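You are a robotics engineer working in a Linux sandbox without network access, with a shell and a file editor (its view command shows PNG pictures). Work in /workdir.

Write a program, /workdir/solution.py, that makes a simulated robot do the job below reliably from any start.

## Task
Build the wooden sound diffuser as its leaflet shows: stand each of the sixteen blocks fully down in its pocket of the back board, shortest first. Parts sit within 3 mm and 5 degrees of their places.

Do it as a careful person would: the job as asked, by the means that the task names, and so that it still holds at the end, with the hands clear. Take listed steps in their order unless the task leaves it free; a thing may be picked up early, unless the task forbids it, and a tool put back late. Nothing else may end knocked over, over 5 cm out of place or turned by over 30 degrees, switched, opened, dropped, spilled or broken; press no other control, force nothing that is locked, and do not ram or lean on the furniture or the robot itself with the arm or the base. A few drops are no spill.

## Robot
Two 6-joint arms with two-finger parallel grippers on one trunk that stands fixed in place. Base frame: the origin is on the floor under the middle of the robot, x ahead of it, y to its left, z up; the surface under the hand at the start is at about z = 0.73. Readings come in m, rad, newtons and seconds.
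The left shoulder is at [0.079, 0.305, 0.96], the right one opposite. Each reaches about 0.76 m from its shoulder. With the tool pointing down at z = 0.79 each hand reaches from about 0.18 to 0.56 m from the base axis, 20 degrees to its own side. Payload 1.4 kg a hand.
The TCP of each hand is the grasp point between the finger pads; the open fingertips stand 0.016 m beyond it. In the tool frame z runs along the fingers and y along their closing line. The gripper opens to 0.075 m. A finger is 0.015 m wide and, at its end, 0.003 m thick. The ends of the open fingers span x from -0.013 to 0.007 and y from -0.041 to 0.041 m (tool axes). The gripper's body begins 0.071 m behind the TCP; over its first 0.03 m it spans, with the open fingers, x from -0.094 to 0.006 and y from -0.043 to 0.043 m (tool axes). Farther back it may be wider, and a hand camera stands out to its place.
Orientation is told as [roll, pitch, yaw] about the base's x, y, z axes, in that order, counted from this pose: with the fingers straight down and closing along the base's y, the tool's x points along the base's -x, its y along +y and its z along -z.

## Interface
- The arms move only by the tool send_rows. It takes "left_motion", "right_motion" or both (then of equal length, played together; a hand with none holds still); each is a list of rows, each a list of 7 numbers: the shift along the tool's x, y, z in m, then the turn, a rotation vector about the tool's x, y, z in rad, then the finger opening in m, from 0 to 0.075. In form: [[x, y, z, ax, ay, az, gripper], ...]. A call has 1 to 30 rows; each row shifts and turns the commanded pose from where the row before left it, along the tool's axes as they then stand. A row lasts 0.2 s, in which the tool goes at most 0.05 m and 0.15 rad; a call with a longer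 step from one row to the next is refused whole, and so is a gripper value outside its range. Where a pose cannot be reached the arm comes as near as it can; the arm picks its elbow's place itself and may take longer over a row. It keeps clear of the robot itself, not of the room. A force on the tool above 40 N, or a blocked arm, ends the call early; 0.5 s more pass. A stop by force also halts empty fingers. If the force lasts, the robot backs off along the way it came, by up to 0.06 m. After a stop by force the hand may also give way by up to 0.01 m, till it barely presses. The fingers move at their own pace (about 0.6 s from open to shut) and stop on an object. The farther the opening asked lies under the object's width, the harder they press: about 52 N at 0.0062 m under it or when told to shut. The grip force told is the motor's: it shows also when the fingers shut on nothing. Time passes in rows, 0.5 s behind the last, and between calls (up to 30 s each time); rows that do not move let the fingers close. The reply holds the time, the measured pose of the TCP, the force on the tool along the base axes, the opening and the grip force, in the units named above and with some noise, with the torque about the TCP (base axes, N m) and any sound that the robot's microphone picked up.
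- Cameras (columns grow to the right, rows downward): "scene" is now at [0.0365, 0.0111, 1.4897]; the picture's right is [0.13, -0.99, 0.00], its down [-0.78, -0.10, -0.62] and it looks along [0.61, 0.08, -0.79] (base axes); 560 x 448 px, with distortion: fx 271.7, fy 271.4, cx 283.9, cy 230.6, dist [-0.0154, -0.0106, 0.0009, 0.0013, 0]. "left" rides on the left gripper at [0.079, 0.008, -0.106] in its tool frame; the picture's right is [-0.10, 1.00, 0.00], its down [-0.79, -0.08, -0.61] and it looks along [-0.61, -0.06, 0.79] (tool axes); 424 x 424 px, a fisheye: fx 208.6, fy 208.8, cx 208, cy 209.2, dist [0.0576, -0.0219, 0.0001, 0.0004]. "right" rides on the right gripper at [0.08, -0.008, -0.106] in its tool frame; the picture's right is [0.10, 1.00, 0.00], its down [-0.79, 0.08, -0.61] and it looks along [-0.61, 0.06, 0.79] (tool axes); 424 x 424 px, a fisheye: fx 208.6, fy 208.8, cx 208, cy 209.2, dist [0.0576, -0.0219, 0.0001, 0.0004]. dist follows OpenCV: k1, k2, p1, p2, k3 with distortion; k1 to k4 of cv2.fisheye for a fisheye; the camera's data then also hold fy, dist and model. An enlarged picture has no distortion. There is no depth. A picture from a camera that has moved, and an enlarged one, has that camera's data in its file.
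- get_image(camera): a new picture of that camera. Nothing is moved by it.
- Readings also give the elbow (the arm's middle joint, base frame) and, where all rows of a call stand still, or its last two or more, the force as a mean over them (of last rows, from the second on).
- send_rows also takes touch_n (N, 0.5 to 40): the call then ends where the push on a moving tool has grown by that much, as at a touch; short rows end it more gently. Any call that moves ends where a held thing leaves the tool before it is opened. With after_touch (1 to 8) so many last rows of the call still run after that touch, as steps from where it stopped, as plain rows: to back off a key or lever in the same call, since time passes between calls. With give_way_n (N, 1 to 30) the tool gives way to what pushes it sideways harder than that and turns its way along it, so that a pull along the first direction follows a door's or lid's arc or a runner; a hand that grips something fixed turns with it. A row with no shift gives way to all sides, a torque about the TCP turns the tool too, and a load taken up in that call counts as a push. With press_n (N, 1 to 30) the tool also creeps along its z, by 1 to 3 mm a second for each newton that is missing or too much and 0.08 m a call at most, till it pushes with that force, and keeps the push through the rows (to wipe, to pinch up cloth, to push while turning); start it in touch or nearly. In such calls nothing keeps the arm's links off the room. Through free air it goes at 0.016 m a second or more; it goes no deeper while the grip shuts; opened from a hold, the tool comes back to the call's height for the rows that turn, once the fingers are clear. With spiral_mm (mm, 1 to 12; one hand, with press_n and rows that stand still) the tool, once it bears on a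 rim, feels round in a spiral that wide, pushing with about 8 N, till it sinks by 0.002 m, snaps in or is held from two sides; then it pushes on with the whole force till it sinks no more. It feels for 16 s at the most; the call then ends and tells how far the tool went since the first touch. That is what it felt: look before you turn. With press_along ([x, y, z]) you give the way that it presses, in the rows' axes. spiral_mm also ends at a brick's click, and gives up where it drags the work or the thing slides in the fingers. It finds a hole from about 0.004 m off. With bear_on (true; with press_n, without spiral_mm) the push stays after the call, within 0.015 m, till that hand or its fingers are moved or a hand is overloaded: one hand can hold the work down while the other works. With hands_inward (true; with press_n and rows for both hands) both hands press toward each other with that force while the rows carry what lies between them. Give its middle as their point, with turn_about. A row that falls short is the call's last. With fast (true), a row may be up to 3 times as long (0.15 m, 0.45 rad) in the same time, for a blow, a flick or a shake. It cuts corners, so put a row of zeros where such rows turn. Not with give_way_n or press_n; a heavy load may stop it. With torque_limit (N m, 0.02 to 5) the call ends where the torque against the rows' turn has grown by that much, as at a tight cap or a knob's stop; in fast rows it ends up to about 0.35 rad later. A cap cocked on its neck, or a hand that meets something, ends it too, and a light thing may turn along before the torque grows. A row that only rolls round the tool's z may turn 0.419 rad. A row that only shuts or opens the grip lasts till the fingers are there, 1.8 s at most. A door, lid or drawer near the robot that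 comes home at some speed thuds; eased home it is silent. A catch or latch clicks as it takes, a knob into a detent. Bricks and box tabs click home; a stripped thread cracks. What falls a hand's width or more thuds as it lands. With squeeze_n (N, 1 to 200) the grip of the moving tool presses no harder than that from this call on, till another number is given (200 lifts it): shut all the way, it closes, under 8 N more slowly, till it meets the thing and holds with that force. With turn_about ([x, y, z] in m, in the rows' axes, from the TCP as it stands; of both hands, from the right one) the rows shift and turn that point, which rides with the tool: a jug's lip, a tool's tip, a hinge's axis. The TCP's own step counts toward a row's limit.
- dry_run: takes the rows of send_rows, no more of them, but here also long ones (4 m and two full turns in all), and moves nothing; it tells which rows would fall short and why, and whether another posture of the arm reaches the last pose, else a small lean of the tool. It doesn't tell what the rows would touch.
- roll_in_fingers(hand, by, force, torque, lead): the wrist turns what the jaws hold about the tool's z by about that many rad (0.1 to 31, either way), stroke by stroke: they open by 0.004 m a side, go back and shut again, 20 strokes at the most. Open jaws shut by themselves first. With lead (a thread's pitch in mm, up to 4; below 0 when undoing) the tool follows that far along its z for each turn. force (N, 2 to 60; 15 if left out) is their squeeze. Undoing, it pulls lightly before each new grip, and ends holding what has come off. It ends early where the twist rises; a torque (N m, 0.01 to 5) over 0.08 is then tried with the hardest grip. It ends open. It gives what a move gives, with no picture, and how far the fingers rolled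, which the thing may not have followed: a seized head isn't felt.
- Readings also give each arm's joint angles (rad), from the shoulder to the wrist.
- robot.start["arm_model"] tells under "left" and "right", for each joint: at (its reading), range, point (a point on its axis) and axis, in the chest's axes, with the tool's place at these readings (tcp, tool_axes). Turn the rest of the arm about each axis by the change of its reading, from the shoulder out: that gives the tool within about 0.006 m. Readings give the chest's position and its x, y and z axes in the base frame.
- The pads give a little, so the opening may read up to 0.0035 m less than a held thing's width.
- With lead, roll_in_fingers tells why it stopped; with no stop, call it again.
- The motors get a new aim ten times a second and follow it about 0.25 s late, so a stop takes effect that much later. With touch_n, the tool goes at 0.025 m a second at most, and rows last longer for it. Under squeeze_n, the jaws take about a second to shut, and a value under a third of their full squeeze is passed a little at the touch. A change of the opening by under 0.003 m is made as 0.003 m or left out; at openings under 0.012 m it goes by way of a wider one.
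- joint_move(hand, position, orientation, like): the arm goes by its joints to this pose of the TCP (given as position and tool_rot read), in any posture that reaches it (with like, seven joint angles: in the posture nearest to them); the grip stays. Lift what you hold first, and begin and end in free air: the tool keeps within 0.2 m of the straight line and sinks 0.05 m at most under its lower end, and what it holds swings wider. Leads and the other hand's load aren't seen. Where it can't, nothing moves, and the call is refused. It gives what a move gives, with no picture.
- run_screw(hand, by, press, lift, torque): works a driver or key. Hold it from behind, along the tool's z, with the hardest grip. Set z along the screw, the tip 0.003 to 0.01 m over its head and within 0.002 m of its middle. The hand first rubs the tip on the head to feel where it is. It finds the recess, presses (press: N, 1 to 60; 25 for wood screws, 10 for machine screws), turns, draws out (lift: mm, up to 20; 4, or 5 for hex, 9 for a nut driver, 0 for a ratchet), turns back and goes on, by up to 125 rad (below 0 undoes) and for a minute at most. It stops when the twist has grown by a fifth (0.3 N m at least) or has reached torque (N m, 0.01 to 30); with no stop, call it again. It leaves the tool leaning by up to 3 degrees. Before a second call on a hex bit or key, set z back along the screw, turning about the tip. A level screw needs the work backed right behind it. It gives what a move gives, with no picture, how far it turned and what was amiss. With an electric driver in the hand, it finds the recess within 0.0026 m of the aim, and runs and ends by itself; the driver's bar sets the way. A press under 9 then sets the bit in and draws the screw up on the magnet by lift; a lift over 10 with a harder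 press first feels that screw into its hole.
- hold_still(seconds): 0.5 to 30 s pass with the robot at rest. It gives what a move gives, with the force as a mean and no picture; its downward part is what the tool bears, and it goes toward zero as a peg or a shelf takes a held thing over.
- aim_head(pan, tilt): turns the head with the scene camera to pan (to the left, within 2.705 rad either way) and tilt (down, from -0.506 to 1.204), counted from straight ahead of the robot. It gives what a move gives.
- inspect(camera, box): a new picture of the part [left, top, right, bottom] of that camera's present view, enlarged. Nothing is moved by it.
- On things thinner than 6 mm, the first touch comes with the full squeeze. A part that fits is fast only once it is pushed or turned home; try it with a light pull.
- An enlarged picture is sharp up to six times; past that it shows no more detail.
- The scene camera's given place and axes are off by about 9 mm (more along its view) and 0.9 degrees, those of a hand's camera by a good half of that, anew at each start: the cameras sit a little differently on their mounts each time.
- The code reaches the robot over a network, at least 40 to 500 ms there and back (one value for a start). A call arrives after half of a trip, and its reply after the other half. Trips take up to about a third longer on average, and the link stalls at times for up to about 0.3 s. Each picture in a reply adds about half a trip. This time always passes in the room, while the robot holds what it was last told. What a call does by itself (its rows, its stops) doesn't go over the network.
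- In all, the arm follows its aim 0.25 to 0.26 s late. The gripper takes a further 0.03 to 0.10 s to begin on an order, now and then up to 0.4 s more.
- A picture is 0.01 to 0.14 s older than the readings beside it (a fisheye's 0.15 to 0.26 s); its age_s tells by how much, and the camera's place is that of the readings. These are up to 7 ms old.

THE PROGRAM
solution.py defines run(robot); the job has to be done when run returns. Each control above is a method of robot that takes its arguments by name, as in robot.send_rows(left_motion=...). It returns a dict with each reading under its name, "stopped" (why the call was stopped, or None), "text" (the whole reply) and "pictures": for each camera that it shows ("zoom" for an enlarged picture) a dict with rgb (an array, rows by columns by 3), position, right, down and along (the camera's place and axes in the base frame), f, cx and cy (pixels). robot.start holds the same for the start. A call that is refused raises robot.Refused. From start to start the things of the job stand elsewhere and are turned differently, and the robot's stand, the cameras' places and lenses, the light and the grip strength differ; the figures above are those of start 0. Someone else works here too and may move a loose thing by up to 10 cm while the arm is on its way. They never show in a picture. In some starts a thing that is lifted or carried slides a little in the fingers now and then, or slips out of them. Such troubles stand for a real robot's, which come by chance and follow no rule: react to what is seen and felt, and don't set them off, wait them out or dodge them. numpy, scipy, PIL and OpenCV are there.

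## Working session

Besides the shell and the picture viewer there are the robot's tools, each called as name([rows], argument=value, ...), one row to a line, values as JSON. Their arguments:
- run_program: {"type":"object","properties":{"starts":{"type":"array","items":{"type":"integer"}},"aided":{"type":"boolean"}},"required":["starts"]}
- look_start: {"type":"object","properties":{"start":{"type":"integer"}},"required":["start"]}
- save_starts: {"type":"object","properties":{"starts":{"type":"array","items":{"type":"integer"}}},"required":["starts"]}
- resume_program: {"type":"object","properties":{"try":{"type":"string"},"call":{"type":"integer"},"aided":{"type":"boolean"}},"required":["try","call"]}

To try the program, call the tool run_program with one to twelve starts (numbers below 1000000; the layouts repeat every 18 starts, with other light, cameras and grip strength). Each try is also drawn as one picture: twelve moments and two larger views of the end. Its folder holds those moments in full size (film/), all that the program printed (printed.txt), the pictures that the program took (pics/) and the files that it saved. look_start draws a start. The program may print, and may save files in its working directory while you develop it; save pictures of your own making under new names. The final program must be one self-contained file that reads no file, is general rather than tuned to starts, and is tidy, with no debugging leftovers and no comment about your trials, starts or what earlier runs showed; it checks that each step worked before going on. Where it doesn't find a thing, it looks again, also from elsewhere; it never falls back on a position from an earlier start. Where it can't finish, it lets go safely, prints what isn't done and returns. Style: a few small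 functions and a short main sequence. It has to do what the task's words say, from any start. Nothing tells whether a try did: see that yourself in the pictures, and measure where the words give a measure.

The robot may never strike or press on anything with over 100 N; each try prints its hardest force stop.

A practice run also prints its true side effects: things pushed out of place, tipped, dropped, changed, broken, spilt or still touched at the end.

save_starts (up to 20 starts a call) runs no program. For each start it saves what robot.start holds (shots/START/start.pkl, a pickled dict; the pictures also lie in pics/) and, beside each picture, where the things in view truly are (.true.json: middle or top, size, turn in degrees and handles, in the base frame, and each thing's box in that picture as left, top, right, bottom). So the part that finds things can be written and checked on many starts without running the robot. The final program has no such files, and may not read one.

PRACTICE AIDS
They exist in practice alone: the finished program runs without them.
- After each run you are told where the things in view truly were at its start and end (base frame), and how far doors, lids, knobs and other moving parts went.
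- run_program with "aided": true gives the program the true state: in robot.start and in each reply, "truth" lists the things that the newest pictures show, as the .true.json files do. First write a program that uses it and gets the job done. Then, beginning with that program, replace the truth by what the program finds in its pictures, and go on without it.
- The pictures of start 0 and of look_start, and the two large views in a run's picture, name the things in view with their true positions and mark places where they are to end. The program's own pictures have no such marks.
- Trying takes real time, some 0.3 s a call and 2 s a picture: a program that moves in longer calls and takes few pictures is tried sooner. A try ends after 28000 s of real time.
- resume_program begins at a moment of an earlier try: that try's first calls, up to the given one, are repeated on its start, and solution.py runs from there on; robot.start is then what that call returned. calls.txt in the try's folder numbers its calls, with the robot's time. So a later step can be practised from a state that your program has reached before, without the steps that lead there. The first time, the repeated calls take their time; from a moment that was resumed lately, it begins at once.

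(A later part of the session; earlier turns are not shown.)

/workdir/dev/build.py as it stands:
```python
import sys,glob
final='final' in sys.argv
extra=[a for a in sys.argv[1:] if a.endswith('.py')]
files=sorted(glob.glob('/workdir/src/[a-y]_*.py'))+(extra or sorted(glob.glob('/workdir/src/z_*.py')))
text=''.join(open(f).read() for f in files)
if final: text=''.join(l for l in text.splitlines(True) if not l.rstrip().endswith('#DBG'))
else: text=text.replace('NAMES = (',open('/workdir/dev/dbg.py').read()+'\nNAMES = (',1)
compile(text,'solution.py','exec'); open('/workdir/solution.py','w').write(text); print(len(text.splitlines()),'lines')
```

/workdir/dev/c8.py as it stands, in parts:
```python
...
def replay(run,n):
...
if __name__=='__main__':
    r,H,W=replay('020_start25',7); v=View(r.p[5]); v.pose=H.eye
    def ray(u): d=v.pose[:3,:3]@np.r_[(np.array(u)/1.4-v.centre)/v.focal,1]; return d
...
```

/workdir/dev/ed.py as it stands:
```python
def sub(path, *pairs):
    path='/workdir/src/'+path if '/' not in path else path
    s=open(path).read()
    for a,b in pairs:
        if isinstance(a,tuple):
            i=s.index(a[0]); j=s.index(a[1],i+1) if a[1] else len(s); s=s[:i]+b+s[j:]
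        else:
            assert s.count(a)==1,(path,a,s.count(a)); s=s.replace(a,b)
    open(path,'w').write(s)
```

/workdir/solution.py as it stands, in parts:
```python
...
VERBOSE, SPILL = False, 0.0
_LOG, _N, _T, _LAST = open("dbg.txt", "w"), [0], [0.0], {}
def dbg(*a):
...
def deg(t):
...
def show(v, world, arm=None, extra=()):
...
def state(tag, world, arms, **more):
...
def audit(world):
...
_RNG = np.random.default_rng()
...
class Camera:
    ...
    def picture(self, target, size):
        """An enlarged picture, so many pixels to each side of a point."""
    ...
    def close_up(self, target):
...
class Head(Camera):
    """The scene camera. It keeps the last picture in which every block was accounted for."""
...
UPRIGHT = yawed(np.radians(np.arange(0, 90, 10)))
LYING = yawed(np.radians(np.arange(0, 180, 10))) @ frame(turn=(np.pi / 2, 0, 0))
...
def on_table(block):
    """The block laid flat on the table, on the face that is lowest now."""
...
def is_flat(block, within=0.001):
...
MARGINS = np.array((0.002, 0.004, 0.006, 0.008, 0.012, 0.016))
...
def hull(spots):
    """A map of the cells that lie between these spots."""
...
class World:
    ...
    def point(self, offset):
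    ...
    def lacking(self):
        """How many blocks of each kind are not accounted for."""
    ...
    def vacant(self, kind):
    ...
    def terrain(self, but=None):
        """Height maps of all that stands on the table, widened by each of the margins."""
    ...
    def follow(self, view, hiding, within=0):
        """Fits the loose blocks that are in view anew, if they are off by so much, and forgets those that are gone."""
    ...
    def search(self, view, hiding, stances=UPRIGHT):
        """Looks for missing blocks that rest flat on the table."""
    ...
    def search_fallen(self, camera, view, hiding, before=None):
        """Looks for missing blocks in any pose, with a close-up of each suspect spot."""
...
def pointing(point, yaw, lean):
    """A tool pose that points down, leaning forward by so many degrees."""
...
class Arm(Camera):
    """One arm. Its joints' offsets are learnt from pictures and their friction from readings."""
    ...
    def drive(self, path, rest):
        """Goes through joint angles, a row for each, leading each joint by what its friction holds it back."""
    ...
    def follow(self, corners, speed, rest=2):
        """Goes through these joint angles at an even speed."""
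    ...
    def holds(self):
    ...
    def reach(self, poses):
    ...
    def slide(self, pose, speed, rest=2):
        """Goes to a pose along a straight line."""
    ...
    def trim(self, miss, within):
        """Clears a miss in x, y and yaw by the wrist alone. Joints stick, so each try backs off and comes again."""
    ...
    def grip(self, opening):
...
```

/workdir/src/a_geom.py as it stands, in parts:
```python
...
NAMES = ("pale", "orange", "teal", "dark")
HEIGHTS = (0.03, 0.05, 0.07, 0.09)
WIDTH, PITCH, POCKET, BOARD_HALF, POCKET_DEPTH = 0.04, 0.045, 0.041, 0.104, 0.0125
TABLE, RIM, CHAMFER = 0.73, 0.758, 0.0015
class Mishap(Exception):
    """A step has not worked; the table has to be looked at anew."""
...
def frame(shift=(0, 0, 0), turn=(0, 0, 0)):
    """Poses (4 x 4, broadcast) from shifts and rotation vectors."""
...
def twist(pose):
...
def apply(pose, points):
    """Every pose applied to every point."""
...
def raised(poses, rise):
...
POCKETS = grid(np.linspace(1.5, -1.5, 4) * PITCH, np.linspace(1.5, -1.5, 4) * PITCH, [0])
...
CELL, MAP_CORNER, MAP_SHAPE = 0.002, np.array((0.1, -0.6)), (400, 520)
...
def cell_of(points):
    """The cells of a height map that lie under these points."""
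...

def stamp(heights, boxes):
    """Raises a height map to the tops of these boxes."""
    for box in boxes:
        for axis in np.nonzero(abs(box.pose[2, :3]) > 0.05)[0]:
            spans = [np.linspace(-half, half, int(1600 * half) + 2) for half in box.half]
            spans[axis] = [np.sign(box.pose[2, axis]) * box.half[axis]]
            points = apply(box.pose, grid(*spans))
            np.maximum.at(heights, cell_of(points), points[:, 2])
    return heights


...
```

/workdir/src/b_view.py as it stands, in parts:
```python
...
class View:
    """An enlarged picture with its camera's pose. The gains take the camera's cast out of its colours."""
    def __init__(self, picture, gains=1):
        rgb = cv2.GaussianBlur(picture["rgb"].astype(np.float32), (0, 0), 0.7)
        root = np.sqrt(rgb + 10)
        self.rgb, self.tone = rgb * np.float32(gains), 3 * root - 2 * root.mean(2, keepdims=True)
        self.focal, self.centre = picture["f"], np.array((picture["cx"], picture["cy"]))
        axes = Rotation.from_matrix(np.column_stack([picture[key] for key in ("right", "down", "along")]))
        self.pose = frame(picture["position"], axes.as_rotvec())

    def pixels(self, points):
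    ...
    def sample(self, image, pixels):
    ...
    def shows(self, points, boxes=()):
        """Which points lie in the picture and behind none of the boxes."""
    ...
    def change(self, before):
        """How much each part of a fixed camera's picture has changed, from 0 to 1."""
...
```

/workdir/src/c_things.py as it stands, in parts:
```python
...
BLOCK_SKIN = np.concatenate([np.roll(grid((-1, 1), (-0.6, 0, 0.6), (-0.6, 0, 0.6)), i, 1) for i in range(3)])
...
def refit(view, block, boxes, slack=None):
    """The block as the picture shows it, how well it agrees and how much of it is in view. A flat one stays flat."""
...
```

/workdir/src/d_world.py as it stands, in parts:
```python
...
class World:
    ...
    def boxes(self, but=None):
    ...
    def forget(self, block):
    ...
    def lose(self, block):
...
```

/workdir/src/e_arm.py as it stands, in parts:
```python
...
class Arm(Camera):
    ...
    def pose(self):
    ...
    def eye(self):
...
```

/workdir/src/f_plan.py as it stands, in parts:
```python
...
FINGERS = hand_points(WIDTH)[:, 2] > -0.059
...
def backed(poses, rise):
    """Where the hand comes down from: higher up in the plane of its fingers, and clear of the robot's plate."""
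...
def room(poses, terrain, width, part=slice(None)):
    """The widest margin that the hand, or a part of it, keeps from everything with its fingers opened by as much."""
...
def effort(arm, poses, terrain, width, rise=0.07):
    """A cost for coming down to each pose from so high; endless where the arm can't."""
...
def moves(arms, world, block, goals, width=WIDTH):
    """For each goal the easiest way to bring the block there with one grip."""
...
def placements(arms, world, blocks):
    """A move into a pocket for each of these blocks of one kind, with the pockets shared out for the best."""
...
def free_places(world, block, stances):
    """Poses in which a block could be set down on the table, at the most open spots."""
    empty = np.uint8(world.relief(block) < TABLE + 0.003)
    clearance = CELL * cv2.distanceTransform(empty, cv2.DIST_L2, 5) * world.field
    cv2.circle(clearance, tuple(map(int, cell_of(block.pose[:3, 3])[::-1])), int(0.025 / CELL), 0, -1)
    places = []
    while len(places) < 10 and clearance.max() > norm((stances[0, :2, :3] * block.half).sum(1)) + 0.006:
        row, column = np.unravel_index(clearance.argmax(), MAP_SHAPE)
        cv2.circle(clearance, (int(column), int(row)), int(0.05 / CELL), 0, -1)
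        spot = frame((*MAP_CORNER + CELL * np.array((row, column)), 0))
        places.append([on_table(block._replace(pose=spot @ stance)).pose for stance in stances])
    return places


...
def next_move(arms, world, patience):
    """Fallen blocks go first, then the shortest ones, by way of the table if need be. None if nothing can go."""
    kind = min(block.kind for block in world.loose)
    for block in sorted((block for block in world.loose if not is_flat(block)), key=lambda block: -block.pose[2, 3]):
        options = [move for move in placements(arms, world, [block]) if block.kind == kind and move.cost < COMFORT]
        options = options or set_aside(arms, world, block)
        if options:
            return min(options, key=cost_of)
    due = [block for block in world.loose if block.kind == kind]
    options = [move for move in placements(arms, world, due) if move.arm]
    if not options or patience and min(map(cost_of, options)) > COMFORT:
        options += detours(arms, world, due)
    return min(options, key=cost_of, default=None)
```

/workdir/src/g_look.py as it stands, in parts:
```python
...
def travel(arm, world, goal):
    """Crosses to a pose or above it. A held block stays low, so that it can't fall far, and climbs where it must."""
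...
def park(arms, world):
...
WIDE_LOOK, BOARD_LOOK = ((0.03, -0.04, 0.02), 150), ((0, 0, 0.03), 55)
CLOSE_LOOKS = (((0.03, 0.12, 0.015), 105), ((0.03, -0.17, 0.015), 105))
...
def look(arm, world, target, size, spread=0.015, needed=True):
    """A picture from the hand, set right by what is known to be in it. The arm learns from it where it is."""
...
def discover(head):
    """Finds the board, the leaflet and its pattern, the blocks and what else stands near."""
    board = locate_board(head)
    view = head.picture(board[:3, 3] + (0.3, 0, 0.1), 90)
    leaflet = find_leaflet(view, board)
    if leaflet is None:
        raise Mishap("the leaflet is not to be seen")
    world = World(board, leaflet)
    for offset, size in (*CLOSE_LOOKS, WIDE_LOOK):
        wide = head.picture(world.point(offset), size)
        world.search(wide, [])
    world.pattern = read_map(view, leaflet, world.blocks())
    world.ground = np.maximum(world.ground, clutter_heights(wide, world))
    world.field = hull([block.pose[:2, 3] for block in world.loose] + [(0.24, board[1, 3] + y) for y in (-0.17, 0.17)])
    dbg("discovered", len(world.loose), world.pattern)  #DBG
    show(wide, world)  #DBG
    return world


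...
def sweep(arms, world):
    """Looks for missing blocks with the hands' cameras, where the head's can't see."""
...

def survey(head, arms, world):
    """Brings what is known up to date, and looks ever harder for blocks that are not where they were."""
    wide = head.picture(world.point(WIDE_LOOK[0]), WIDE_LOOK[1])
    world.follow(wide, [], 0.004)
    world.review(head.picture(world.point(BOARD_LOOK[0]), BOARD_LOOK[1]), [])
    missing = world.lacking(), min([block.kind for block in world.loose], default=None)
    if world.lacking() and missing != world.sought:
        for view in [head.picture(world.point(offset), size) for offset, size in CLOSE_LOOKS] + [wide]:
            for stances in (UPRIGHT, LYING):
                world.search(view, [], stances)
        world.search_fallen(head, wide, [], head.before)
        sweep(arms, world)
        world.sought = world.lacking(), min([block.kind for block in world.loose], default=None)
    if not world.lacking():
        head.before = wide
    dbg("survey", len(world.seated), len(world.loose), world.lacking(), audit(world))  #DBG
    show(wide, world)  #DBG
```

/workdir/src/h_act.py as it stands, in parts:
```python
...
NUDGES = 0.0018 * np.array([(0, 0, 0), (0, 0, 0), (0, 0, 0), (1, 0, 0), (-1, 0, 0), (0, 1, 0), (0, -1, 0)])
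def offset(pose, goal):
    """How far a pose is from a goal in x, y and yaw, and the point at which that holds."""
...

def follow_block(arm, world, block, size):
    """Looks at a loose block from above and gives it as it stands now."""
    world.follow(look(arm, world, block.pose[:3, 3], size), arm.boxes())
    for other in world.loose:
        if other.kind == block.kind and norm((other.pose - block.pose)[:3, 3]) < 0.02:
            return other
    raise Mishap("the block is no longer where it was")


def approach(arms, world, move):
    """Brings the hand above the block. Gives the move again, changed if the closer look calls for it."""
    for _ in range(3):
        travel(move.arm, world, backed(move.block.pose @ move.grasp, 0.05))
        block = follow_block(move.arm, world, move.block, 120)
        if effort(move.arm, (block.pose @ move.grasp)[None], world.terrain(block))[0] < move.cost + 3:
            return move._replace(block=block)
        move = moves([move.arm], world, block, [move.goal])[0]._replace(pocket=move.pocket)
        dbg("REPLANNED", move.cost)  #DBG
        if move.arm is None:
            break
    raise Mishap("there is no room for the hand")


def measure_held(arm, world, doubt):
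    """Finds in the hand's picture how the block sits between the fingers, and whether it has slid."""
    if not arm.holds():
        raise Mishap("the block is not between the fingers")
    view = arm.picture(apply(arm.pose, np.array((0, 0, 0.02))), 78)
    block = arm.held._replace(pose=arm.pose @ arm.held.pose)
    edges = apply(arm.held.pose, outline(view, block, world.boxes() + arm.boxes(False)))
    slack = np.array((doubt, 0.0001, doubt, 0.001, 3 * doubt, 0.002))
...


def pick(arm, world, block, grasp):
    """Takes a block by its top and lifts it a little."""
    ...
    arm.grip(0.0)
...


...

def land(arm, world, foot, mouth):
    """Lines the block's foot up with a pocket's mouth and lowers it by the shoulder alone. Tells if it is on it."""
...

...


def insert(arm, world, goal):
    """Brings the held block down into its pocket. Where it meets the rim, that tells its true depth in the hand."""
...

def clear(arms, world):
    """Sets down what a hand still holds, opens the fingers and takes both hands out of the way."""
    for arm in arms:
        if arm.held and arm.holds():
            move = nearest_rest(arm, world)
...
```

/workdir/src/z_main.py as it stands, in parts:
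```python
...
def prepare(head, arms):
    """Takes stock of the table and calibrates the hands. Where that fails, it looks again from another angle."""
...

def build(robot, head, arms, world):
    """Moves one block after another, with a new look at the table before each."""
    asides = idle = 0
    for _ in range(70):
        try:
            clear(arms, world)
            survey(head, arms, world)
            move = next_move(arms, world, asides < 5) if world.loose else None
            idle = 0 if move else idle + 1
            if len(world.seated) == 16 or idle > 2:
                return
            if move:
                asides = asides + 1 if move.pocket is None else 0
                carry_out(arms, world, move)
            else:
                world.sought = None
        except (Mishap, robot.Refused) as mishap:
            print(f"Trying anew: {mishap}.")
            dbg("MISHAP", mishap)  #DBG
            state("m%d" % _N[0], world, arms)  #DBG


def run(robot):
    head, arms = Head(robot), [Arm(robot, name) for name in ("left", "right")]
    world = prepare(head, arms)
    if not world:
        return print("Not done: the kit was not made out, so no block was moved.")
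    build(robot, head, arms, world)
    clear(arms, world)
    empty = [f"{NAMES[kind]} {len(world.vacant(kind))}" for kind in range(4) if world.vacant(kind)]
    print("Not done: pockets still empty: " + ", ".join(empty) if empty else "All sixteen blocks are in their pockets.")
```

```bash
cd /workdir/dev && cat > t3.py <<'E'
from c8 import *
import re
for run,n in (('020_start33',15),('020_start27',9),('020_start25',7)):
    r,H,W=replay(run,n)
    wides=[i for i,p in enumerate(r.p) if p and abs(p['f']-r.p[6]['f'])<1 and norm(np.array(p['position'])-r.p[6]['position'])<.002]
    def V(i): v=View(r.p[i],H.gains); v.pose=H.eye@inv(View(r.p[1]).pose)@View(r.p[1]).pose; return v
    print(run,wides[:9])
    alive=list(W.loose)
    for a,b in list(zip(wides,wides[1:]))[:8]:
        va,vb=V(a),V(b); ch=vb.change(va); out=[]
        for bl in list(alive):
            top=apply(bl.pose,BLOCK_SKIN*bl.half); eye=apply(inv(bl.pose),vb.pose[:3,3]); top=top[np.trunc(BLOCK_SKIN)@eye>0]
            top=top[vb.shows(top,W.boxes(bl))]
            c=vb.sample(ch,vb.pixels(top)).mean(); s=refit(vb,bl,W.boxes(bl)).score
            out.append('%s%.2f%s'%('POTD'[bl.kind],c,'*%.1f'%s if s<.55 else ''))
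            if s<.3: alive=[x for x in alive if x is not bl]; W.forget(bl)
        print(b,' '.join(out))
E
python t3.py
```

```text
020_start33 [6, 11, 30, 40, 51, 62, 70, 81, 91]
11 D0.06 D0.06 T0.10 T0.12 T0.06 O0.28 O0.11 P0.07 P0.10 P0.12 D0.07 D0.08 T0.06 O0.13 P0.07
30 D0.13 D0.27 T0.20 T0.89*0.3 T0.06 O0.10 O0.31 P0.94*0.2 P0.08 P0.08 D0.06 D0.07 T0.05 O0.09 P0.08
40 D0.06 D0.16 T0.06 T0.09*0.3 T0.06 O0.07 O0.07 P0.65*0.0 P0.05 D0.06 D0.05 T0.05 O0.06 P0.04
51 D0.06 D0.06 T0.06 T0.05 O0.06 O0.06 P0.63*0.3 D0.06 D0.05 T0.06 O0.06 P0.04
62 D0.07 D0.06 T0.06 T0.06 O0.08 O0.07 P0.25*0.2 D0.06 D0.09 T0.08 O0.13 P0.90*0.3
70 D0.06 D0.06 T0.07 T0.06 O0.12 O0.06 D0.06 D0.09 T0.07 O0.11 P0.15*0.3
81 D0.07 D0.06 T0.07 T0.06 O1.00*0.0 O0.07 D0.06 D0.06 T0.05 O0.08
91 D0.06 D0.05 T0.12 T0.07 O0.05 D0.07 D0.09 T0.19 O0.85*0.0
020_start27 [6, 11, 21, 24, 32, 39, 88, 132, 178]
11 D0.14 D0.14 D0.16 T0.11 T0.14 O0.11 O0.10 P0.10 P0.07 P0.11 P0.07 D0.12 T0.20 T0.32 O0.20 O0.10
21 D0.15 D0.13 D0.12 T0.12 T0.13 O0.11 O0.12 P0.89*0.3 P0.07 P0.12 P0.09 D0.12 T0.14 T0.13 O0.12 O0.10
24 D0.12 D0.13 D0.13 T0.10 T0.11 O0.10 O0.12 P0.07 P0.10 P0.09 D0.13 T0.13 T0.15 O0.12 O0.11
32 D0.13 D0.12 D0.13 T0.10 T0.11 O0.12 O0.10 P0.21 P0.08 P0.84*0.3 D0.12 T0.17 T0.12 O0.13 O0.14
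39 D0.97*0.1 D0.13 D0.11 T0.11 T0.12 O0.21 O0.11 P0.07 P0.37 D0.12 T0.13 T0.12 O0.11 O0.09
88 D0.11 D0.14 T0.11 T0.12 O0.11 O0.10 P0.07 P0.10 D0.12 T0.31 T0.31 O0.21 O0.08
132 D0.12 D0.13 T0.11 T0.13 O0.13 O0.10 P0.07 P0.11 D0.13 T0.19 T0.18 O0.19 O0.09
178 D0.15 D0.15 T0.13 T0.13 O0.14 O0.12 P0.08 P0.10 D0.11 T0.19 T0.18 O0.17 O0.09
020_start25 [6, 11, 22, 30, 40, 42, 44]
11 D0.10 D0.13 D0.10 D0.14 T0.10 T0.11 O0.12 O0.10 P0.08 P0.10 P0.05 T0.10 T0.31 O0.11 O0.21 P0.05
22 D0.23 D0.12 D0.12 D0.11 T0.10 T0.13 O0.15 O0.15 P0.98*0.2 P0.12 P0.05 T0.08 T0.19 O0.09 O0.08 P0.04
30 D0.09 D0.13 D0.10 D0.11 T0.10 T0.11 O0.09 O0.10 P0.09 P0.76*0.2 T0.18 T0.19 O0.09 O0.12 P0.06
40 D0.20 D0.10 D0.10 D0.09 T0.12 T0.11 O0.10 O0.12 P0.94*0.3 T0.09 T0.13 O0.09 O0.09 P0.06
42 D0.09 D0.11 D0.10 D0.10 T0.09 T0.09 O0.09 O0.11 T0.07 T0.09 O0.09 O0.08 P0.04
44 D0.09 D0.12 D0.10 D0.09 T0.09 T0.08 O0.10 O0.08 T0.07 T0.09 O0.08 O0.09 P0.05
```

```bash
cd /workdir/dev && cat > t2.py <<'E'
from ed import sub
sub('g_look.py',
('''    world.field = hull([block.pose[:2, 3] for block in world.loose] + [(0.24, board[1, 3] + y) for y in (-0.17, 0.17)])
''','''    spots = np.array([board[:2, 3]] + [block.pose[:2, 3] for block in world.loose])
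    world.field, world.area = hull(spots), np.c_[spots.min(0) - 0.12, spots.max(0) + 0.12]
'''),
(('def survey',None),'''def has_left(head, world, wide, block):
    """Whether a block that the wide picture doubts is gone: the picture has changed there and a close-up agrees."""
    skin = apply(block.pose, BLOCK_SKIN * block.half)
    change = wide.sample(wide.change(head.before), wide.pixels(skin)).mean() if head.before else 1
    return change > 0.3 and world.follow(head.close_up(block.pose[:3, 3]), [block], [])


def review(head, arms, world):
    """Checks the pockets. Where the head's camera doubts a seated block, a hand's camera decides."""
    view = head.picture(world.point(BOARD_LOOK[0]), BOARD_LOOK[1])
    for pocket in set(range(16)) - world.trusted:
        seat, verdict = world.seat(pocket), world.verdict(view, pocket, [])
        if pocket not in world.seated and verdict > 0 and seat.kind in world.lacking():
            world.seated[pocket] = seat
        elif pocket in world.seated and verdict < 0:
            arm, spot = arms[int(POCKETS[pocket, 1] < 0)], seat.pose[:3, 3]
            travel(arm, world, pointing((spot[0] + 0.02, spot[1], RIM + 0.14), -20 * arm.side, 10))
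            if world.verdict(look(arm, world, spot, 110), pocket, arm.boxes()) < 0:
                del world.seated[pocket]
            dbg("DOUBTED", pocket, pocket in world.seated, _LAST["review"][-2:])  #DBG
            park(arms, world)
    world.trusted = set(world.seated)


def survey(head, arms, world):
    """Brings what is known up to date, and looks ever harder for blocks that are not where they were."""
    wide = head.picture(world.point(WIDE_LOOK[0]), WIDE_LOOK[1])
    for block in world.follow(wide, world.loose, [], 0.004):
        if has_left(head, world, wide, block):
            world.lose(block)
    if world.lacking() or set(world.seated) - world.trusted:
        review(head, arms, world)
        dbg("review", [item for item in _LAST.pop("review", []) if int(item.split(":")[0]) in world.seated])  #DBG
    if world.lacking() and world.lacking() != world.sought:
        for view in [head.picture(world.point(offset), size) for offset, size in CLOSE_LOOKS] + [wide]:
            for stances in (UPRIGHT, LYING):
                world.search(view, [], stances)
        world.search_fallen(head, wide, [], head.before)
        sweep(arms, world)
        world.sought = world.lacking()
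    if not world.lacking():
        head.before = wide
    dbg("survey", len(world.seated), len(world.loose), world.lacking(), audit(world))  #DBG
    show(wide, world)  #DBG
'''))
sub('h_act.py',
(('def follow_block','def measure_held'),'''def follow_block(arm, world, block, size):
    """Looks at a loose block from above and gives it as it stands now."""
    view = look(arm, world, block.pose[:3, 3], size, needed=False)
    if any(other is block for other in world.follow(view, world.loose, arm.boxes())):
        world.lose(block)
    for other in world.loose:
        if other.kind == block.kind and norm((other.pose - block.pose)[:3, 3]) < 0.02:
            return other
    raise Mishap("the block is no longer where it was")


def approach(arm, world, move):
    """Brings the hand above the block. Gives the move again, changed if the closer look calls for it."""
    for _ in range(3):
        travel(arm, world, backed(move.block.pose @ move.grasp, 0.05))
        block = follow_block(arm, world, move.block, 120)
        if effort(arm, (block.pose @ move.grasp)[None], world.terrain(block), move.width)[0] < move.cost + 3:
            return move._replace(block=block)
        move = moves([arm], world, block, [move.goal], move.width)[0]._replace(pocket=move.pocket)
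        dbg("REPLANNED", move.cost)  #DBG
        if move.arm is None:
            break
    raise Mishap("there is no room for the hand")


'''),
(('def pick','def land'),'''def pick(arm, world, move):
    """Takes a block by its top and lifts it a little."""
    goal = move.block.pose @ move.grasp
    margin = max(room(goal[None], world.terrain(move.block), move.width, FINGERS)[0], MARGINS[0])
    arm.opening = min(move.width + 2 * margin + 0.002, 0.075)
    arm.slide(backed(goal, 0.035), 0.05)
    block = follow_block(arm, world, move.block, 100)
    goal = block.pose @ move.grasp
    arm.trim(lambda: offset(arm.pose, backed(goal, (arm.pose - goal)[2, 3])), 0.0004 + margin / 8)
    arm.slide(goal, 0.03)
    dbg("margin", margin, "at grasp", deg(twist(inv(goal) @ arm.pose)).round(1))  #DBG
    if norm((arm.pose - goal)[:3, 3]) > 0.009:
        raise Mishap("the fingers do not get down beside the block")
    arm.grip(0.0)
    world.forget(block)
    miss = twist(inv(arm.pose) @ goal) * (1, 0, 1, 0, 1, 0)
    arm.held = block._replace(pose=frame(miss[:3], miss[3:]) @ inv(move.grasp))
    dbg("gap %.1f" % (1e3 * arm.gap))  #DBG
    if not arm.holds():
        raise Mishap("the fingers do not hold the block")
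    arm.slide(backed(arm.pose, 0.03), 0.04)
    measure_held(arm, world, 0.0007 if is_flat(block) and move.width == WIDTH else 0.002)


def let_go(arm, world):
    """Opens the fingers as far as there is room and draws them off upward."""
    width = max(round(arm.gap, 3), WIDTH)
    margin = np.clip(room(arm.pose[None], world.terrain(), width, FINGERS)[0], 0.003, 0.008)
    arm.held = None
    arm.grip(min(width + 2 * margin, 0.075))
    arm.slide(backed(arm.pose, 0.04), 0.03)


'''),
(('def insert','def clear'),'''def push(arm, foot, mouth):
    """Presses the block down, and again as long as that takes it deeper. Gives how far its foot is in."""
    sunk = 0.002
    for _ in range(3):
        arm.drive(arm.reach(raised(arm.pose, np.linspace(-0.002, -0.018, 6))), 2)
        before, sunk = sunk, (mouth - arm.pose @ foot)[2, 3]
        dbg("PUSHED" if sunk > 0.009 else "RIM", deg(twist(inv(mouth) @ arm.pose @ foot)).round(1))  #DBG
        if sunk > POCKET_DEPTH - 0.001 or sunk < before + 0.003:
            break
    return sunk


def insert(arm, world, goal):
    """Brings the held block down into its pocket. Where it meets the rim, that tells its true depth in the hand."""
    to_foot = inv(goal) @ frame(goal[:3, 3] - (0, 0, HEIGHTS[arm.held.kind] / 2))
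    mouth, doubt = raised(goal @ to_foot, POCKET_DEPTH), 0.0002
    travel(arm, world, raised(goal @ inv(arm.held.pose), POCKET_DEPTH + 0.022))
    for nudge in NUDGES:
        look(arm, world, mouth[:3, 3], 110)
        measure_held(arm, world, doubt)
        foot = arm.held.pose @ to_foot
        if land(arm, world, foot, mouth @ frame(nudge)):
            sunk, doubt = push(arm, foot, mouth), 0.0007
            if sunk > 0.009:
                measure_held(arm, world, doubt)
                dbg("in", deg(twist(inv(mouth) @ arm.pose @ arm.held.pose @ to_foot)).round(1))  #DBG
                if (mouth - arm.pose @ arm.held.pose @ to_foot)[2, 3] > 0.007:
                    return
            elif sunk < 0.005:
                ray = foot[:3, 3] - arm.mount[:3, 3]
                shift = -0.9 * max(sunk - 0.001, -0.004) * ray / norm(ray)
                arm.held = arm.held._replace(pose=frame(shift) @ arm.held.pose)
        arm.slide(raised(arm.pose, max((mouth - arm.pose @ foot)[2, 3] + 0.022, 0.01)), 0.03)
    raise Mishap("the block does not go into its pocket")


def confirm(arm, world, pocket):
    """Looks at a block that was just let go, and counts it as seated unless it is seen not to be."""
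    seat = world.seat(pocket)
    world.seated[pocket] = seat
    verdict = world.verdict(look(arm, world, seat.pose[:3, 3], 110, 0.006, needed=False), pocket, arm.boxes())
    dbg("confirm", verdict, _LAST.pop("review"))  #DBG
    if verdict > 0:
        world.trusted.add(pocket)


def set_down(arm, world, goal):
    """Stands or lays the held block on the table."""
    travel(arm, world, raised(goal @ inv(arm.held.pose), 0.02))
    look(arm, world, goal[:3, 3], 130, needed=False)
    measure_held(arm, world, 0.0004)
    for rise, speed in ((0.012, 0.04), (-0.014, 0.02)):
        arm.slide(raised(goal @ inv(arm.held.pose), rise), speed)
    block = arm.held._replace(pose=arm.pose @ arm.held.pose)
    dbg("set down", deg(twist(inv(goal) @ block.pose)).round(1))  #DBG
    if abs((block.pose - goal)[2, 3]) > 0.009:
        rule_out(world.field, goal, 0.03)
        arm.slide(raised(arm.pose, 0.03), 0.04)
        raise Mishap("the block does not come to rest on the table")
    let_go(arm, world)
    world.loose.append(on_table(block))


def carry_out(world, move):
    """Takes a block and puts it into its pocket or onto the table. A grip that went wrong is avoided afterward."""
    arm = move.arm
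    dbg("MOVE", NAMES[move.block.kind], arm.name, move.pocket, "%.1f" % move.cost, move.block.pose[:3, 3], "lean %.0f" % np.degrees(np.arcsin(-(move.goal @ move.grasp)[2, 0])), "DIAG" * (move.width > WIDTH), move.goal[:2, 3])  #DBG
    try:
        move = approach(arm, world, move)
        pick(arm, world, move)
        arm.drop = _RNG.random() < SPILL  #DBG
        if move.pocket is None:
            return set_down(arm, world, move.goal)
        insert(arm, world, move.goal)
    except Mishap:
        arm.failures.append((move.goal if arm.holds() else move.block.pose) @ move.grasp)
        raise
    let_go(arm, world)
    confirm(arm, world, move.pocket)


'''),
('        if arm.held and arm.holds():','        if arm.holds():'))
sub('a_geom.py',('''def stamp(heights''','''def rule_out(cells, pose, radius):
    cv2.circle(cells, tuple(map(int, cell_of(pose[:3, 3])[::-1])), int(radius / CELL), 0, -1)


def stamp(heights'''))
sub('f_plan.py',
('''    cv2.circle(clearance, tuple(map(int, cell_of(block.pose[:3, 3])[::-1])), int(0.025 / CELL), 0, -1)
''','''    rule_out(clearance, block.pose, 0.025)
'''),
('''        row, column = np.unravel_index(clearance.argmax(), MAP_SHAPE)
        cv2.circle(clearance, (int(column), int(row)), int(0.05 / CELL), 0, -1)
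        spot = frame((*MAP_CORNER + CELL * np.array((row, column)), 0))
''','''        spot = frame((*MAP_CORNER + CELL * np.array(np.unravel_index(clearance.argmax(), MAP_SHAPE)), 0))
        rule_out(clearance, spot, 0.05)
'''),
('''    kind = min(block.kind for block in world.loose)
''','''    kind = min(kind for kind in range(4) if world.vacant(kind))
'''),
('''    options = [move for move in placements(arms, world, due) if move.arm]
    if not options or''','''    options = [move for move in placements(arms, world, due) if move.arm] if due else []
    if not options or'''))
sub('z_main.py',
(('def build',None),'''def build(robot, head, arms, world):
    """Moves one block after another, with a new look at the table before each."""
    asides = idle = 0
    for rounds_left in range(70, 0, -1):
        try:
            clear(arms, world)
            survey(head, arms, world)
            if len(world.seated) == 16 or idle > 2 or rounds_left < 4:
                return
            move = next_move(arms, world, asides < 5)
            idle = 0 if move else idle + 1
            if move:
                asides = asides + 1 if move.pocket is None else 0
                carry_out(world, move)
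            else:
                world.lost, world.sought = [], None
        except (Mishap, robot.Refused) as mishap:
            print(f"Trying anew: {mishap}.")
            world.trusted.clear()
            dbg("MISHAP", mishap)  #DBG
            state("m%d" % _N[0], world, arms)  #DBG


def run(robot):
    head, arms = Head(robot), [Arm(robot, name) for name in ("left", "right")]
    world = prepare(head, arms)
    if not world:
        return print("Not done: the kit was not made out, so no block was moved.")
    build(robot, head, arms, world)
    empty = [f"{NAMES[kind]} {len(world.vacant(kind))}" for kind in range(4) if world.vacant(kind)]
    print("Not done: pockets still empty: " + ", ".join(empty) if empty else "All sixteen blocks are in their pockets.")
'''))
E
python t2.py; grep -n "shift = ray" -B3 -A2 ../runs/020_start27/solution.py; grep -E "RIM|PUSHED|hover" ../runs/020_start33/dbg.txt | cut -c1-130 | head -30
```

```text
1350-            if sunk > 0.008 and arm.holds():
1351-                return
1352-            ray, doubt = foot[:3, 3] - arm.mount[:3, 3], 0.0007
1353:            shift = ray * np.clip(sunk - 0.001, -0.004, 0.003) / (arm.pose[2, :3] @ ray)
1354-            arm.held = arm.held._replace(pose=frame(shift) @ arm.held.pose)
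1355-        arm.slide(raised(arm.pose, max((mouth - arm.pose @ foot)[2, 3] + 0.022, 0.01)), 0.03)
97 p29 hover [ 2.6 -2.2  5.1 -0.7 -0.6  0.1] landed [-0.  -1.  -2.8]
100 p29 PUSHED [  1.4  -1.2 -12.7  -0.1   0.1  -0.1]
149 p39 hover [ 2.6 -2.7  5.1 -0.9 -0.5 -0. ] landed [-0.3  0.7 -2.2]
151 p39 PUSHED [  0.6   1.1 -12.2   0.3   0.2   0.1]
198 p47 hover [ 1.2 -2.1  3.3 -1.1 -0.1 -0.1] landed [ 0.  -0.2 -1.7]
200 p47 RIM [ 0.3  0.2 -3.2 -0.5  0.  -0. ]
212 p50 hover [ 1.3 -1.8  3.6 -0.8 -0.1  0. ] landed [-0.   0.6 -1.1]
215 p50 PUSHED [ -0.5   0.1 -12.7  -0.1   0.5  -0.2]
258 p58 hover [ 4.6  3.4  9.8  0.4 -1.5  0.1] landed [-0.3 -0.3 -1.9]
260 p58 RIM [ 2.   0.9 -3.6 -0.3 -0.7 -0. ]
276 p61 hover [ 4.4  2.1  8.7  0.3 -1.3 -0.1] landed [-0.6 -0.9 -1.4]
279 p61 PUSHED [ -0.4  -0.3 -12.3  -0.5  -0.1  -0.2]
327 p69 hover [ 3.8  3.3  7.2  0.8 -0.9 -0.1] landed [-0.1  0.  -3.3]
330 p69 PUSHED [  1.4   0.9 -14.4  -0.2   0.3  -0.1]
374 p77 hover [ 1.6 -2.2  6.2 -0.7  0.   0.1] landed [-0.8  0.5 -1.5]
376 p77 RIM [-0.8  0.3 -2.6  0.   0.6  0. ]
390 p80 hover [ 1.8 -2.6  5.4 -0.7 -0.4 -0.1] landed [-0.2  0.3 -2.3]
392 p80 PUSHED [  1.    0.1 -13.6   0.2   0.   -0.1]
438 p90 hover [ 1.5  2.6  5.3  0.4 -1.3 -0.3] landed [-0.1 -0.  -2. ]
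441 p90 PUSHED [  0.2   1.  -12.9  -0.3  -0.9  -0.2]
482 p98 hover [ 2.  -1.4  4.5 -0.4 -0.8  0.1] landed [ 0.6  0.3 -1.9]
485 p98 PUSHED [  0.5   0.4 -13.5   0.3  -0.4   0.1]
534 p106 hover [ 1.2  1.4  4.6  0.4 -0.2  0.1] landed [-0.4 -0.5 -1.9]
537 p106 PUSHED [  0.1  -0.4 -13.   -0.4   0.2   0. ]
587 p114 hover [ 0.5  1.2  3.4  0.2 -0.5  0.1] landed [-0.5 -0.5 -1.5]
589 p114 PUSHED [ -0.3   0.5 -12.5  -0.2  -0.2   0. ]
638 p122 hover [ 1.  -1.6  2.5  0.  -0.7  0. ] landed [-0.2  0.2 -1.5]
641 p122 PUSHED [ -0.2  -1.3 -13.2   0.3  -0.4  -0. ]
685 p130 hover [ 0.7 -1.5  2.7 -0.5 -0.5  0.1] landed [ 0.   0.2 -2.1]
688 p130 PUSHED [  0.9   0.2 -14.    0.   -0.2   0.2]
```

```bash
cd /workdir/dev && cat > t2.py <<'E'
from ed import sub
sub('h_act.py',
(('def confirm','def set_down'),'''def confirm(arm, world, pocket):
    """Looks at a block that was just let go. Unless it is seen to be down, or if it is the last, a review follows."""
    seat = world.seated[pocket] = world.seat(pocket)
    verdict = world.verdict(look(arm, world, seat.pose[:3, 3], 110, 0.006, needed=False), pocket, arm.boxes())
    dbg("confirm", verdict, _LAST.pop("review"))  #DBG
    if len(world.seated) == 16:
        world.trusted.clear()
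    elif verdict > 0:
        world.trusted.add(pocket)


'''))
E
python t2.py; cd ..; python dev/build.py; python -m pyflakes solution.py 2>&1 | head; cd dev; ./c1all c7.py | grep -E "MISHAP|!|Error|Trace" | cut -c1-200; cat lg
```

```text
1564 lines
python3.13: No module named pyflakes
#!/bin/bash
# lg RUN [grep -v pattern]
grep -v "${2:-XXXX}" /workdir/runs/$1/dbg.txt | sed 's/  */ /g; s/\[ /[/g; s/ \]/]/g' | cut -c1-230
```

run_program(starts=[43,40,45,49])

```text
start 43: the program ran to its end; ended at 985 s after 541 calls; force stops 0; side effects: none; picture: runs/021_start43/film.png
truly, at the start (base frame, m): pale diffuser block middle [0.578, -0.244, 0.745], turned 151.0 degrees; pale diffuser block middle [0.437, 0.209, 0.745], turned -83.0 degrees; pale diffuser block middle [0.357, 0.221, 0.745], turned -162.0 degrees; pale diffuser block middle [0.659, -0.317, 0.745], turned 123.0 degrees; orange diffuser block middle [0.521, 0.203, 0.755], turned -74.0 degrees; orange diffuser block middle [0.471, -0.326, 0.755], turned -179.0 degrees; orange diffuser block middle [0.274, -0.352, 0.755], turned -114.0 degrees; orange diffuser block middle [0.435, 0.102, 0.755], turned -108.0 degrees; teal diffuser block middle [0.5, 0.113, 0.765], turned -87.0 degrees; teal diffuser block middle [0.482, -0.246, 0.765], turned 165.0 degrees; teal diffuser block middle [0.298, -0.23, 0.765], turned -140.0 degrees; teal diffuser block middle [0.585, 0.097, 0.765], turned 177.0 degrees; dark diffuser block middle [0.392, -0.211, 0.775], turned -177.0 degrees; dark diffuser block middle [0.599, 0.172, 0.775], turned -9.0 degrees; dark diffuser block middle [0.338, 0.147, 0.775], turned 55.0 degrees; dark diffuser block middle [0.575, -0.012, 0.775],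 turned 6.0 degrees
truly, at the end (base frame, m): pale diffuser block middle [0.488, -0.114, 0.76], turned 180.0 degrees; pale diffuser block middle [0.353, -0.07, 0.76], turned 180.0 degrees; pale diffuser block middle [0.442, 0.02, 0.76], turned -180.0 degrees; pale diffuser block middle [0.398, -0.025, 0.76], turned -180.0 degrees; orange diffuser block middle [0.353, 0.02, 0.77], turned -90.0 degrees; orange diffuser block middle [0.398, -0.069, 0.77], turned 180.0 degrees; orange diffuser block middle [0.443, -0.114, 0.77], turned -90.0 degrees; orange diffuser block middle [0.488, -0.024, 0.77], turned -90.0 degrees; teal diffuser block middle [0.398, 0.02, 0.78], turned -90.0 degrees; teal diffuser block middle [0.487, -0.07, 0.78], turned 180.0 degrees; teal diffuser block middle [0.442, -0.024, 0.78], turned -90.0 degrees; teal diffuser block middle [0.353, -0.115, 0.78], turned 90.0 degrees; dark diffuser block middle [0.443, -0.07, 0.79], turned -180.0 degrees; dark diffuser block middle [0.487, 0.02, 0.79], turned 0.0 degrees; dark diffuser block middle [0.353, -0.025, 0.79], turned 0.0 degrees; dark diffuser block middle [0.398, -0.114, 0.79], turned 1.0 degrees
Trying anew: the block is no longer where it was.
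All sixteen blocks are in their pockets.

start 40: the program ran to its end; ended at 1077 s after 594 calls; force stops 0; side effects: none; picture: runs/021_start40/film.png
truly, at the start (base frame, m): pale diffuser block middle [0.344, -0.193, 0.745], turned -12.0 degrees; pale diffuser block middle [0.474, 0.177, 0.745], turned 137.0 degrees; pale diffuser block middle [0.315, 0.114, 0.745], turned -38.0 degrees; pale diffuser block middle [0.476, -0.212, 0.745], turned -31.0 degrees; orange diffuser block middle [0.383, 0.12, 0.755], turned -91.0 degrees; orange diffuser block middle [0.182, -0.228, 0.755], turned -156.0 degrees; orange diffuser block middle [0.185, -0.373, 0.755], turned 0.0 degrees; orange diffuser block middle [0.488, 0.011, 0.755], turned -90.0 degrees; teal diffuser block middle [0.477, -0.085, 0.765], turned 156.0 degrees; teal diffuser block middle [0.504, -0.301, 0.765], turned 82.0 degrees; teal diffuser block middle [0.253, -0.206, 0.765], turned -138.0 degrees; teal diffuser block middle [0.477, 0.094, 0.765], turned 132.0 degrees; dark diffuser block middle [0.248, -0.331, 0.775], turned 111.0 degrees; dark diffuser block middle [0.387, 0.185, 0.775], turned -88.0 degrees; dark diffuser block middle [0.234, 0.143, 0.775], turned -19.0 degrees; dark diffuser block middle [0.411, -0.264, 0.775], turned -179.0 degrees
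truly, at the end (base frame, m): pale diffuser block middle [0.253, -0.07, 0.76], turned -90.0 degrees; pale diffuser block middle [0.342, 0.02, 0.76], turned 90.0 degrees; pale diffuser block middle [0.298, -0.025, 0.76], turned 89.0 degrees; pale diffuser block middle [0.387, -0.115, 0.76], turned -90.0 degrees; orange diffuser block middle [0.388, -0.025, 0.77], turned -90.0 degrees; orange diffuser block middle [0.343, -0.114, 0.77], turned 180.0 degrees; orange diffuser block middle [0.298, -0.07, 0.77], turned 90.0 degrees; orange diffuser block middle [0.253, 0.02, 0.77], turned -90.0 degrees; teal diffuser block middle [0.342, -0.025, 0.78], turned -180.0 degrees; teal diffuser block middle [0.387, -0.07, 0.78], turned 180.0 degrees; teal diffuser block middle [0.253, -0.115, 0.78], turned 90.0 degrees; teal diffuser block middle [0.298, 0.02, 0.78], turned -180.0 degrees; dark diffuser block middle [0.343, -0.069, 0.79], turned -90.0 degrees; dark diffuser block middle [0.387, 0.02, 0.79], turned -90.0 degrees; dark diffuser block middle [0.253, -0.025, 0.79], turned -90.0 degrees; dark diffuser block middle [0.298, -0.114, 0.79], turned 179.0 degrees
All sixteen blocks are in their pockets.

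start 45: the program ran to its end; ended at 792 s after 475 calls; force stops 0; side effects: none; picture: runs/021_start45/film.png
truly, at the start (base frame, m): pale diffuser block middle [0.629, -0.182, 0.745], turned 57.0 degrees; pale diffuser block middle [0.425, 0.113, 0.745], turned -79.0 degrees; pale diffuser block middle [0.336, 0.185, 0.745], turned 86.0 degrees; pale diffuser block middle [0.638, -0.107, 0.745], turned 40.0 degrees; orange diffuser block middle [0.318, 0.121, 0.755], turned 52.0 degrees; orange diffuser block middle [0.481, -0.291, 0.755], turned 84.0 degrees; orange diffuser block middle [0.542, -0.217, 0.755], turned -128.0 degrees; orange diffuser block middle [0.614, -0.021, 0.755], turned 3.0 degrees; teal diffuser block middle [0.487, 0.112, 0.765], turned -99.0 degrees; teal diffuser block middle [0.399, -0.216, 0.765], turned -173.0 degrees; teal diffuser block middle [0.4, -0.287, 0.765], turned -49.0 degrees; teal diffuser block middle [0.618, 0.071, 0.765], turned -172.0 degrees; dark diffuser block middle [0.466, -0.204, 0.775], turned -102.0 degrees; dark diffuser block middle [0.535, 0.202, 0.775], turned 13.0 degrees; dark diffuser block middle [0.405, 0.193, 0.775], turned 100.0 degrees; dark diffuser block middle [0.612, -0.305, 0.775], turned 87.0 degrees
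truly, at the end (base frame, m): pale diffuser block middle [0.537, -0.114, 0.76], turned 90.0 degrees; pale diffuser block middle [0.448, -0.025, 0.76], turned -90.0 degrees; pale diffuser block middle [0.403, -0.07, 0.76], turned 90.0 degrees; pale diffuser block middle [0.493, 0.02, 0.76], turned 0.0 degrees; orange diffuser block middle [0.493, -0.114, 0.77], turned 0.0 degrees; orange diffuser block middle [0.403, 0.02, 0.77], turned 90.0 degrees; orange diffuser block middle [0.448, -0.069, 0.77], turned -90.0 degrees; orange diffuser block middle [0.538, -0.024, 0.77], turned 0.0 degrees; teal diffuser block middle [0.448, 0.02, 0.78], turned 0.0 degrees; teal diffuser block middle [0.492, -0.025, 0.78], turned 180.0 degrees; teal diffuser block middle [0.537, -0.069, 0.78], turned 0.0 degrees; teal diffuser block middle [0.403, -0.114, 0.78], turned 89.0 degrees; dark diffuser block middle [0.448, -0.114, 0.79], turned -90.0 degrees; dark diffuser block middle [0.537, 0.02, 0.79], turned 0.0 degrees; dark diffuser block middle [0.403, -0.025, 0.79], turned -1.0 degrees; dark diffuser block middle [0.492, -0.069, 0.79], turned 90.0 degrees
All sixteen blocks are in their pockets.

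start 49: the program ran to its end; ended at 898 s after 536 calls; force stops 0; side effects: none; picture: runs/021_start49/film.png
truly, at the start (base frame, m): pale diffuser block middle [0.306, -0.293, 0.745], turned 172.0 degrees; pale diffuser block middle [0.424, 0.131, 0.745], turned -91.0 degrees; pale diffuser block middle [0.361, 0.184, 0.745], turned 167.0 degrees; pale diffuser block middle [0.591, 0.17, 0.745], turned -163.0 degrees; orange diffuser block middle [0.522, 0.156, 0.755], turned -29.0 degrees; orange diffuser block middle [0.61, -0.336, 0.755], turned -90.0 degrees; orange diffuser block middle [0.505, -0.304, 0.755], turned -14.0 degrees; orange diffuser block middle [0.592, -0.007, 0.755], turned -90.0 degrees; teal diffuser block middle [0.432, 0.199, 0.765], turned 21.0 degrees; teal diffuser block middle [0.585, -0.075, 0.765], turned 164.0 degrees; teal diffuser block middle [0.562, -0.161, 0.765], turned -102.0 degrees; teal diffuser block middle [0.586, 0.083, 0.765], turned -66.0 degrees; dark diffuser block middle [0.377, -0.207, 0.775], turned 116.0 degrees; dark diffuser block middle [0.287, 0.118, 0.775], turned 155.0 degrees; dark diffuser block middle [0.356, 0.113, 0.775], turned -86.0 degrees; dark diffuser block middle [0.491, -0.209, 0.775], turned -91.0 degrees
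truly, at the end (base frame, m): pale diffuser block middle [0.487, -0.114, 0.76], turned 180.0 degrees; pale diffuser block middle [0.353, -0.07, 0.76], turned 180.0 degrees; pale diffuser block middle [0.442, 0.02, 0.76], turned 90.0 degrees; pale diffuser block middle [0.398, -0.025, 0.76], turned -90.0 degrees; orange diffuser block middle [0.353, 0.02, 0.77], turned 0.0 degrees; orange diffuser block middle [0.398, -0.069, 0.77], turned 90.0 degrees; orange diffuser block middle [0.442, -0.114, 0.77], turned 0.0 degrees; orange diffuser block middle [0.487, -0.024, 0.77], turned -90.0 degrees; teal diffuser block middle [0.487, -0.069, 0.78], turned -180.0 degrees; teal diffuser block middle [0.443, -0.025, 0.78], turned -180.0 degrees; teal diffuser block middle [0.398, 0.02, 0.78], turned 1.0 degrees; teal diffuser block middle [0.353, -0.114, 0.78], turned -90.0 degrees; dark diffuser block middle [0.397, -0.115, 0.79], turned -180.0 degrees; dark diffuser block middle [0.353, -0.024, 0.79], turned 90.0 degrees; dark diffuser block middle [0.487, 0.02, 0.79], turned -90.0 degrees; dark diffuser block middle [0.442, -0.069, 0.79], turned -90.0 degrees
Trying anew: the block is no longer where it was.
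All sixteen blocks are in their pockets.
```

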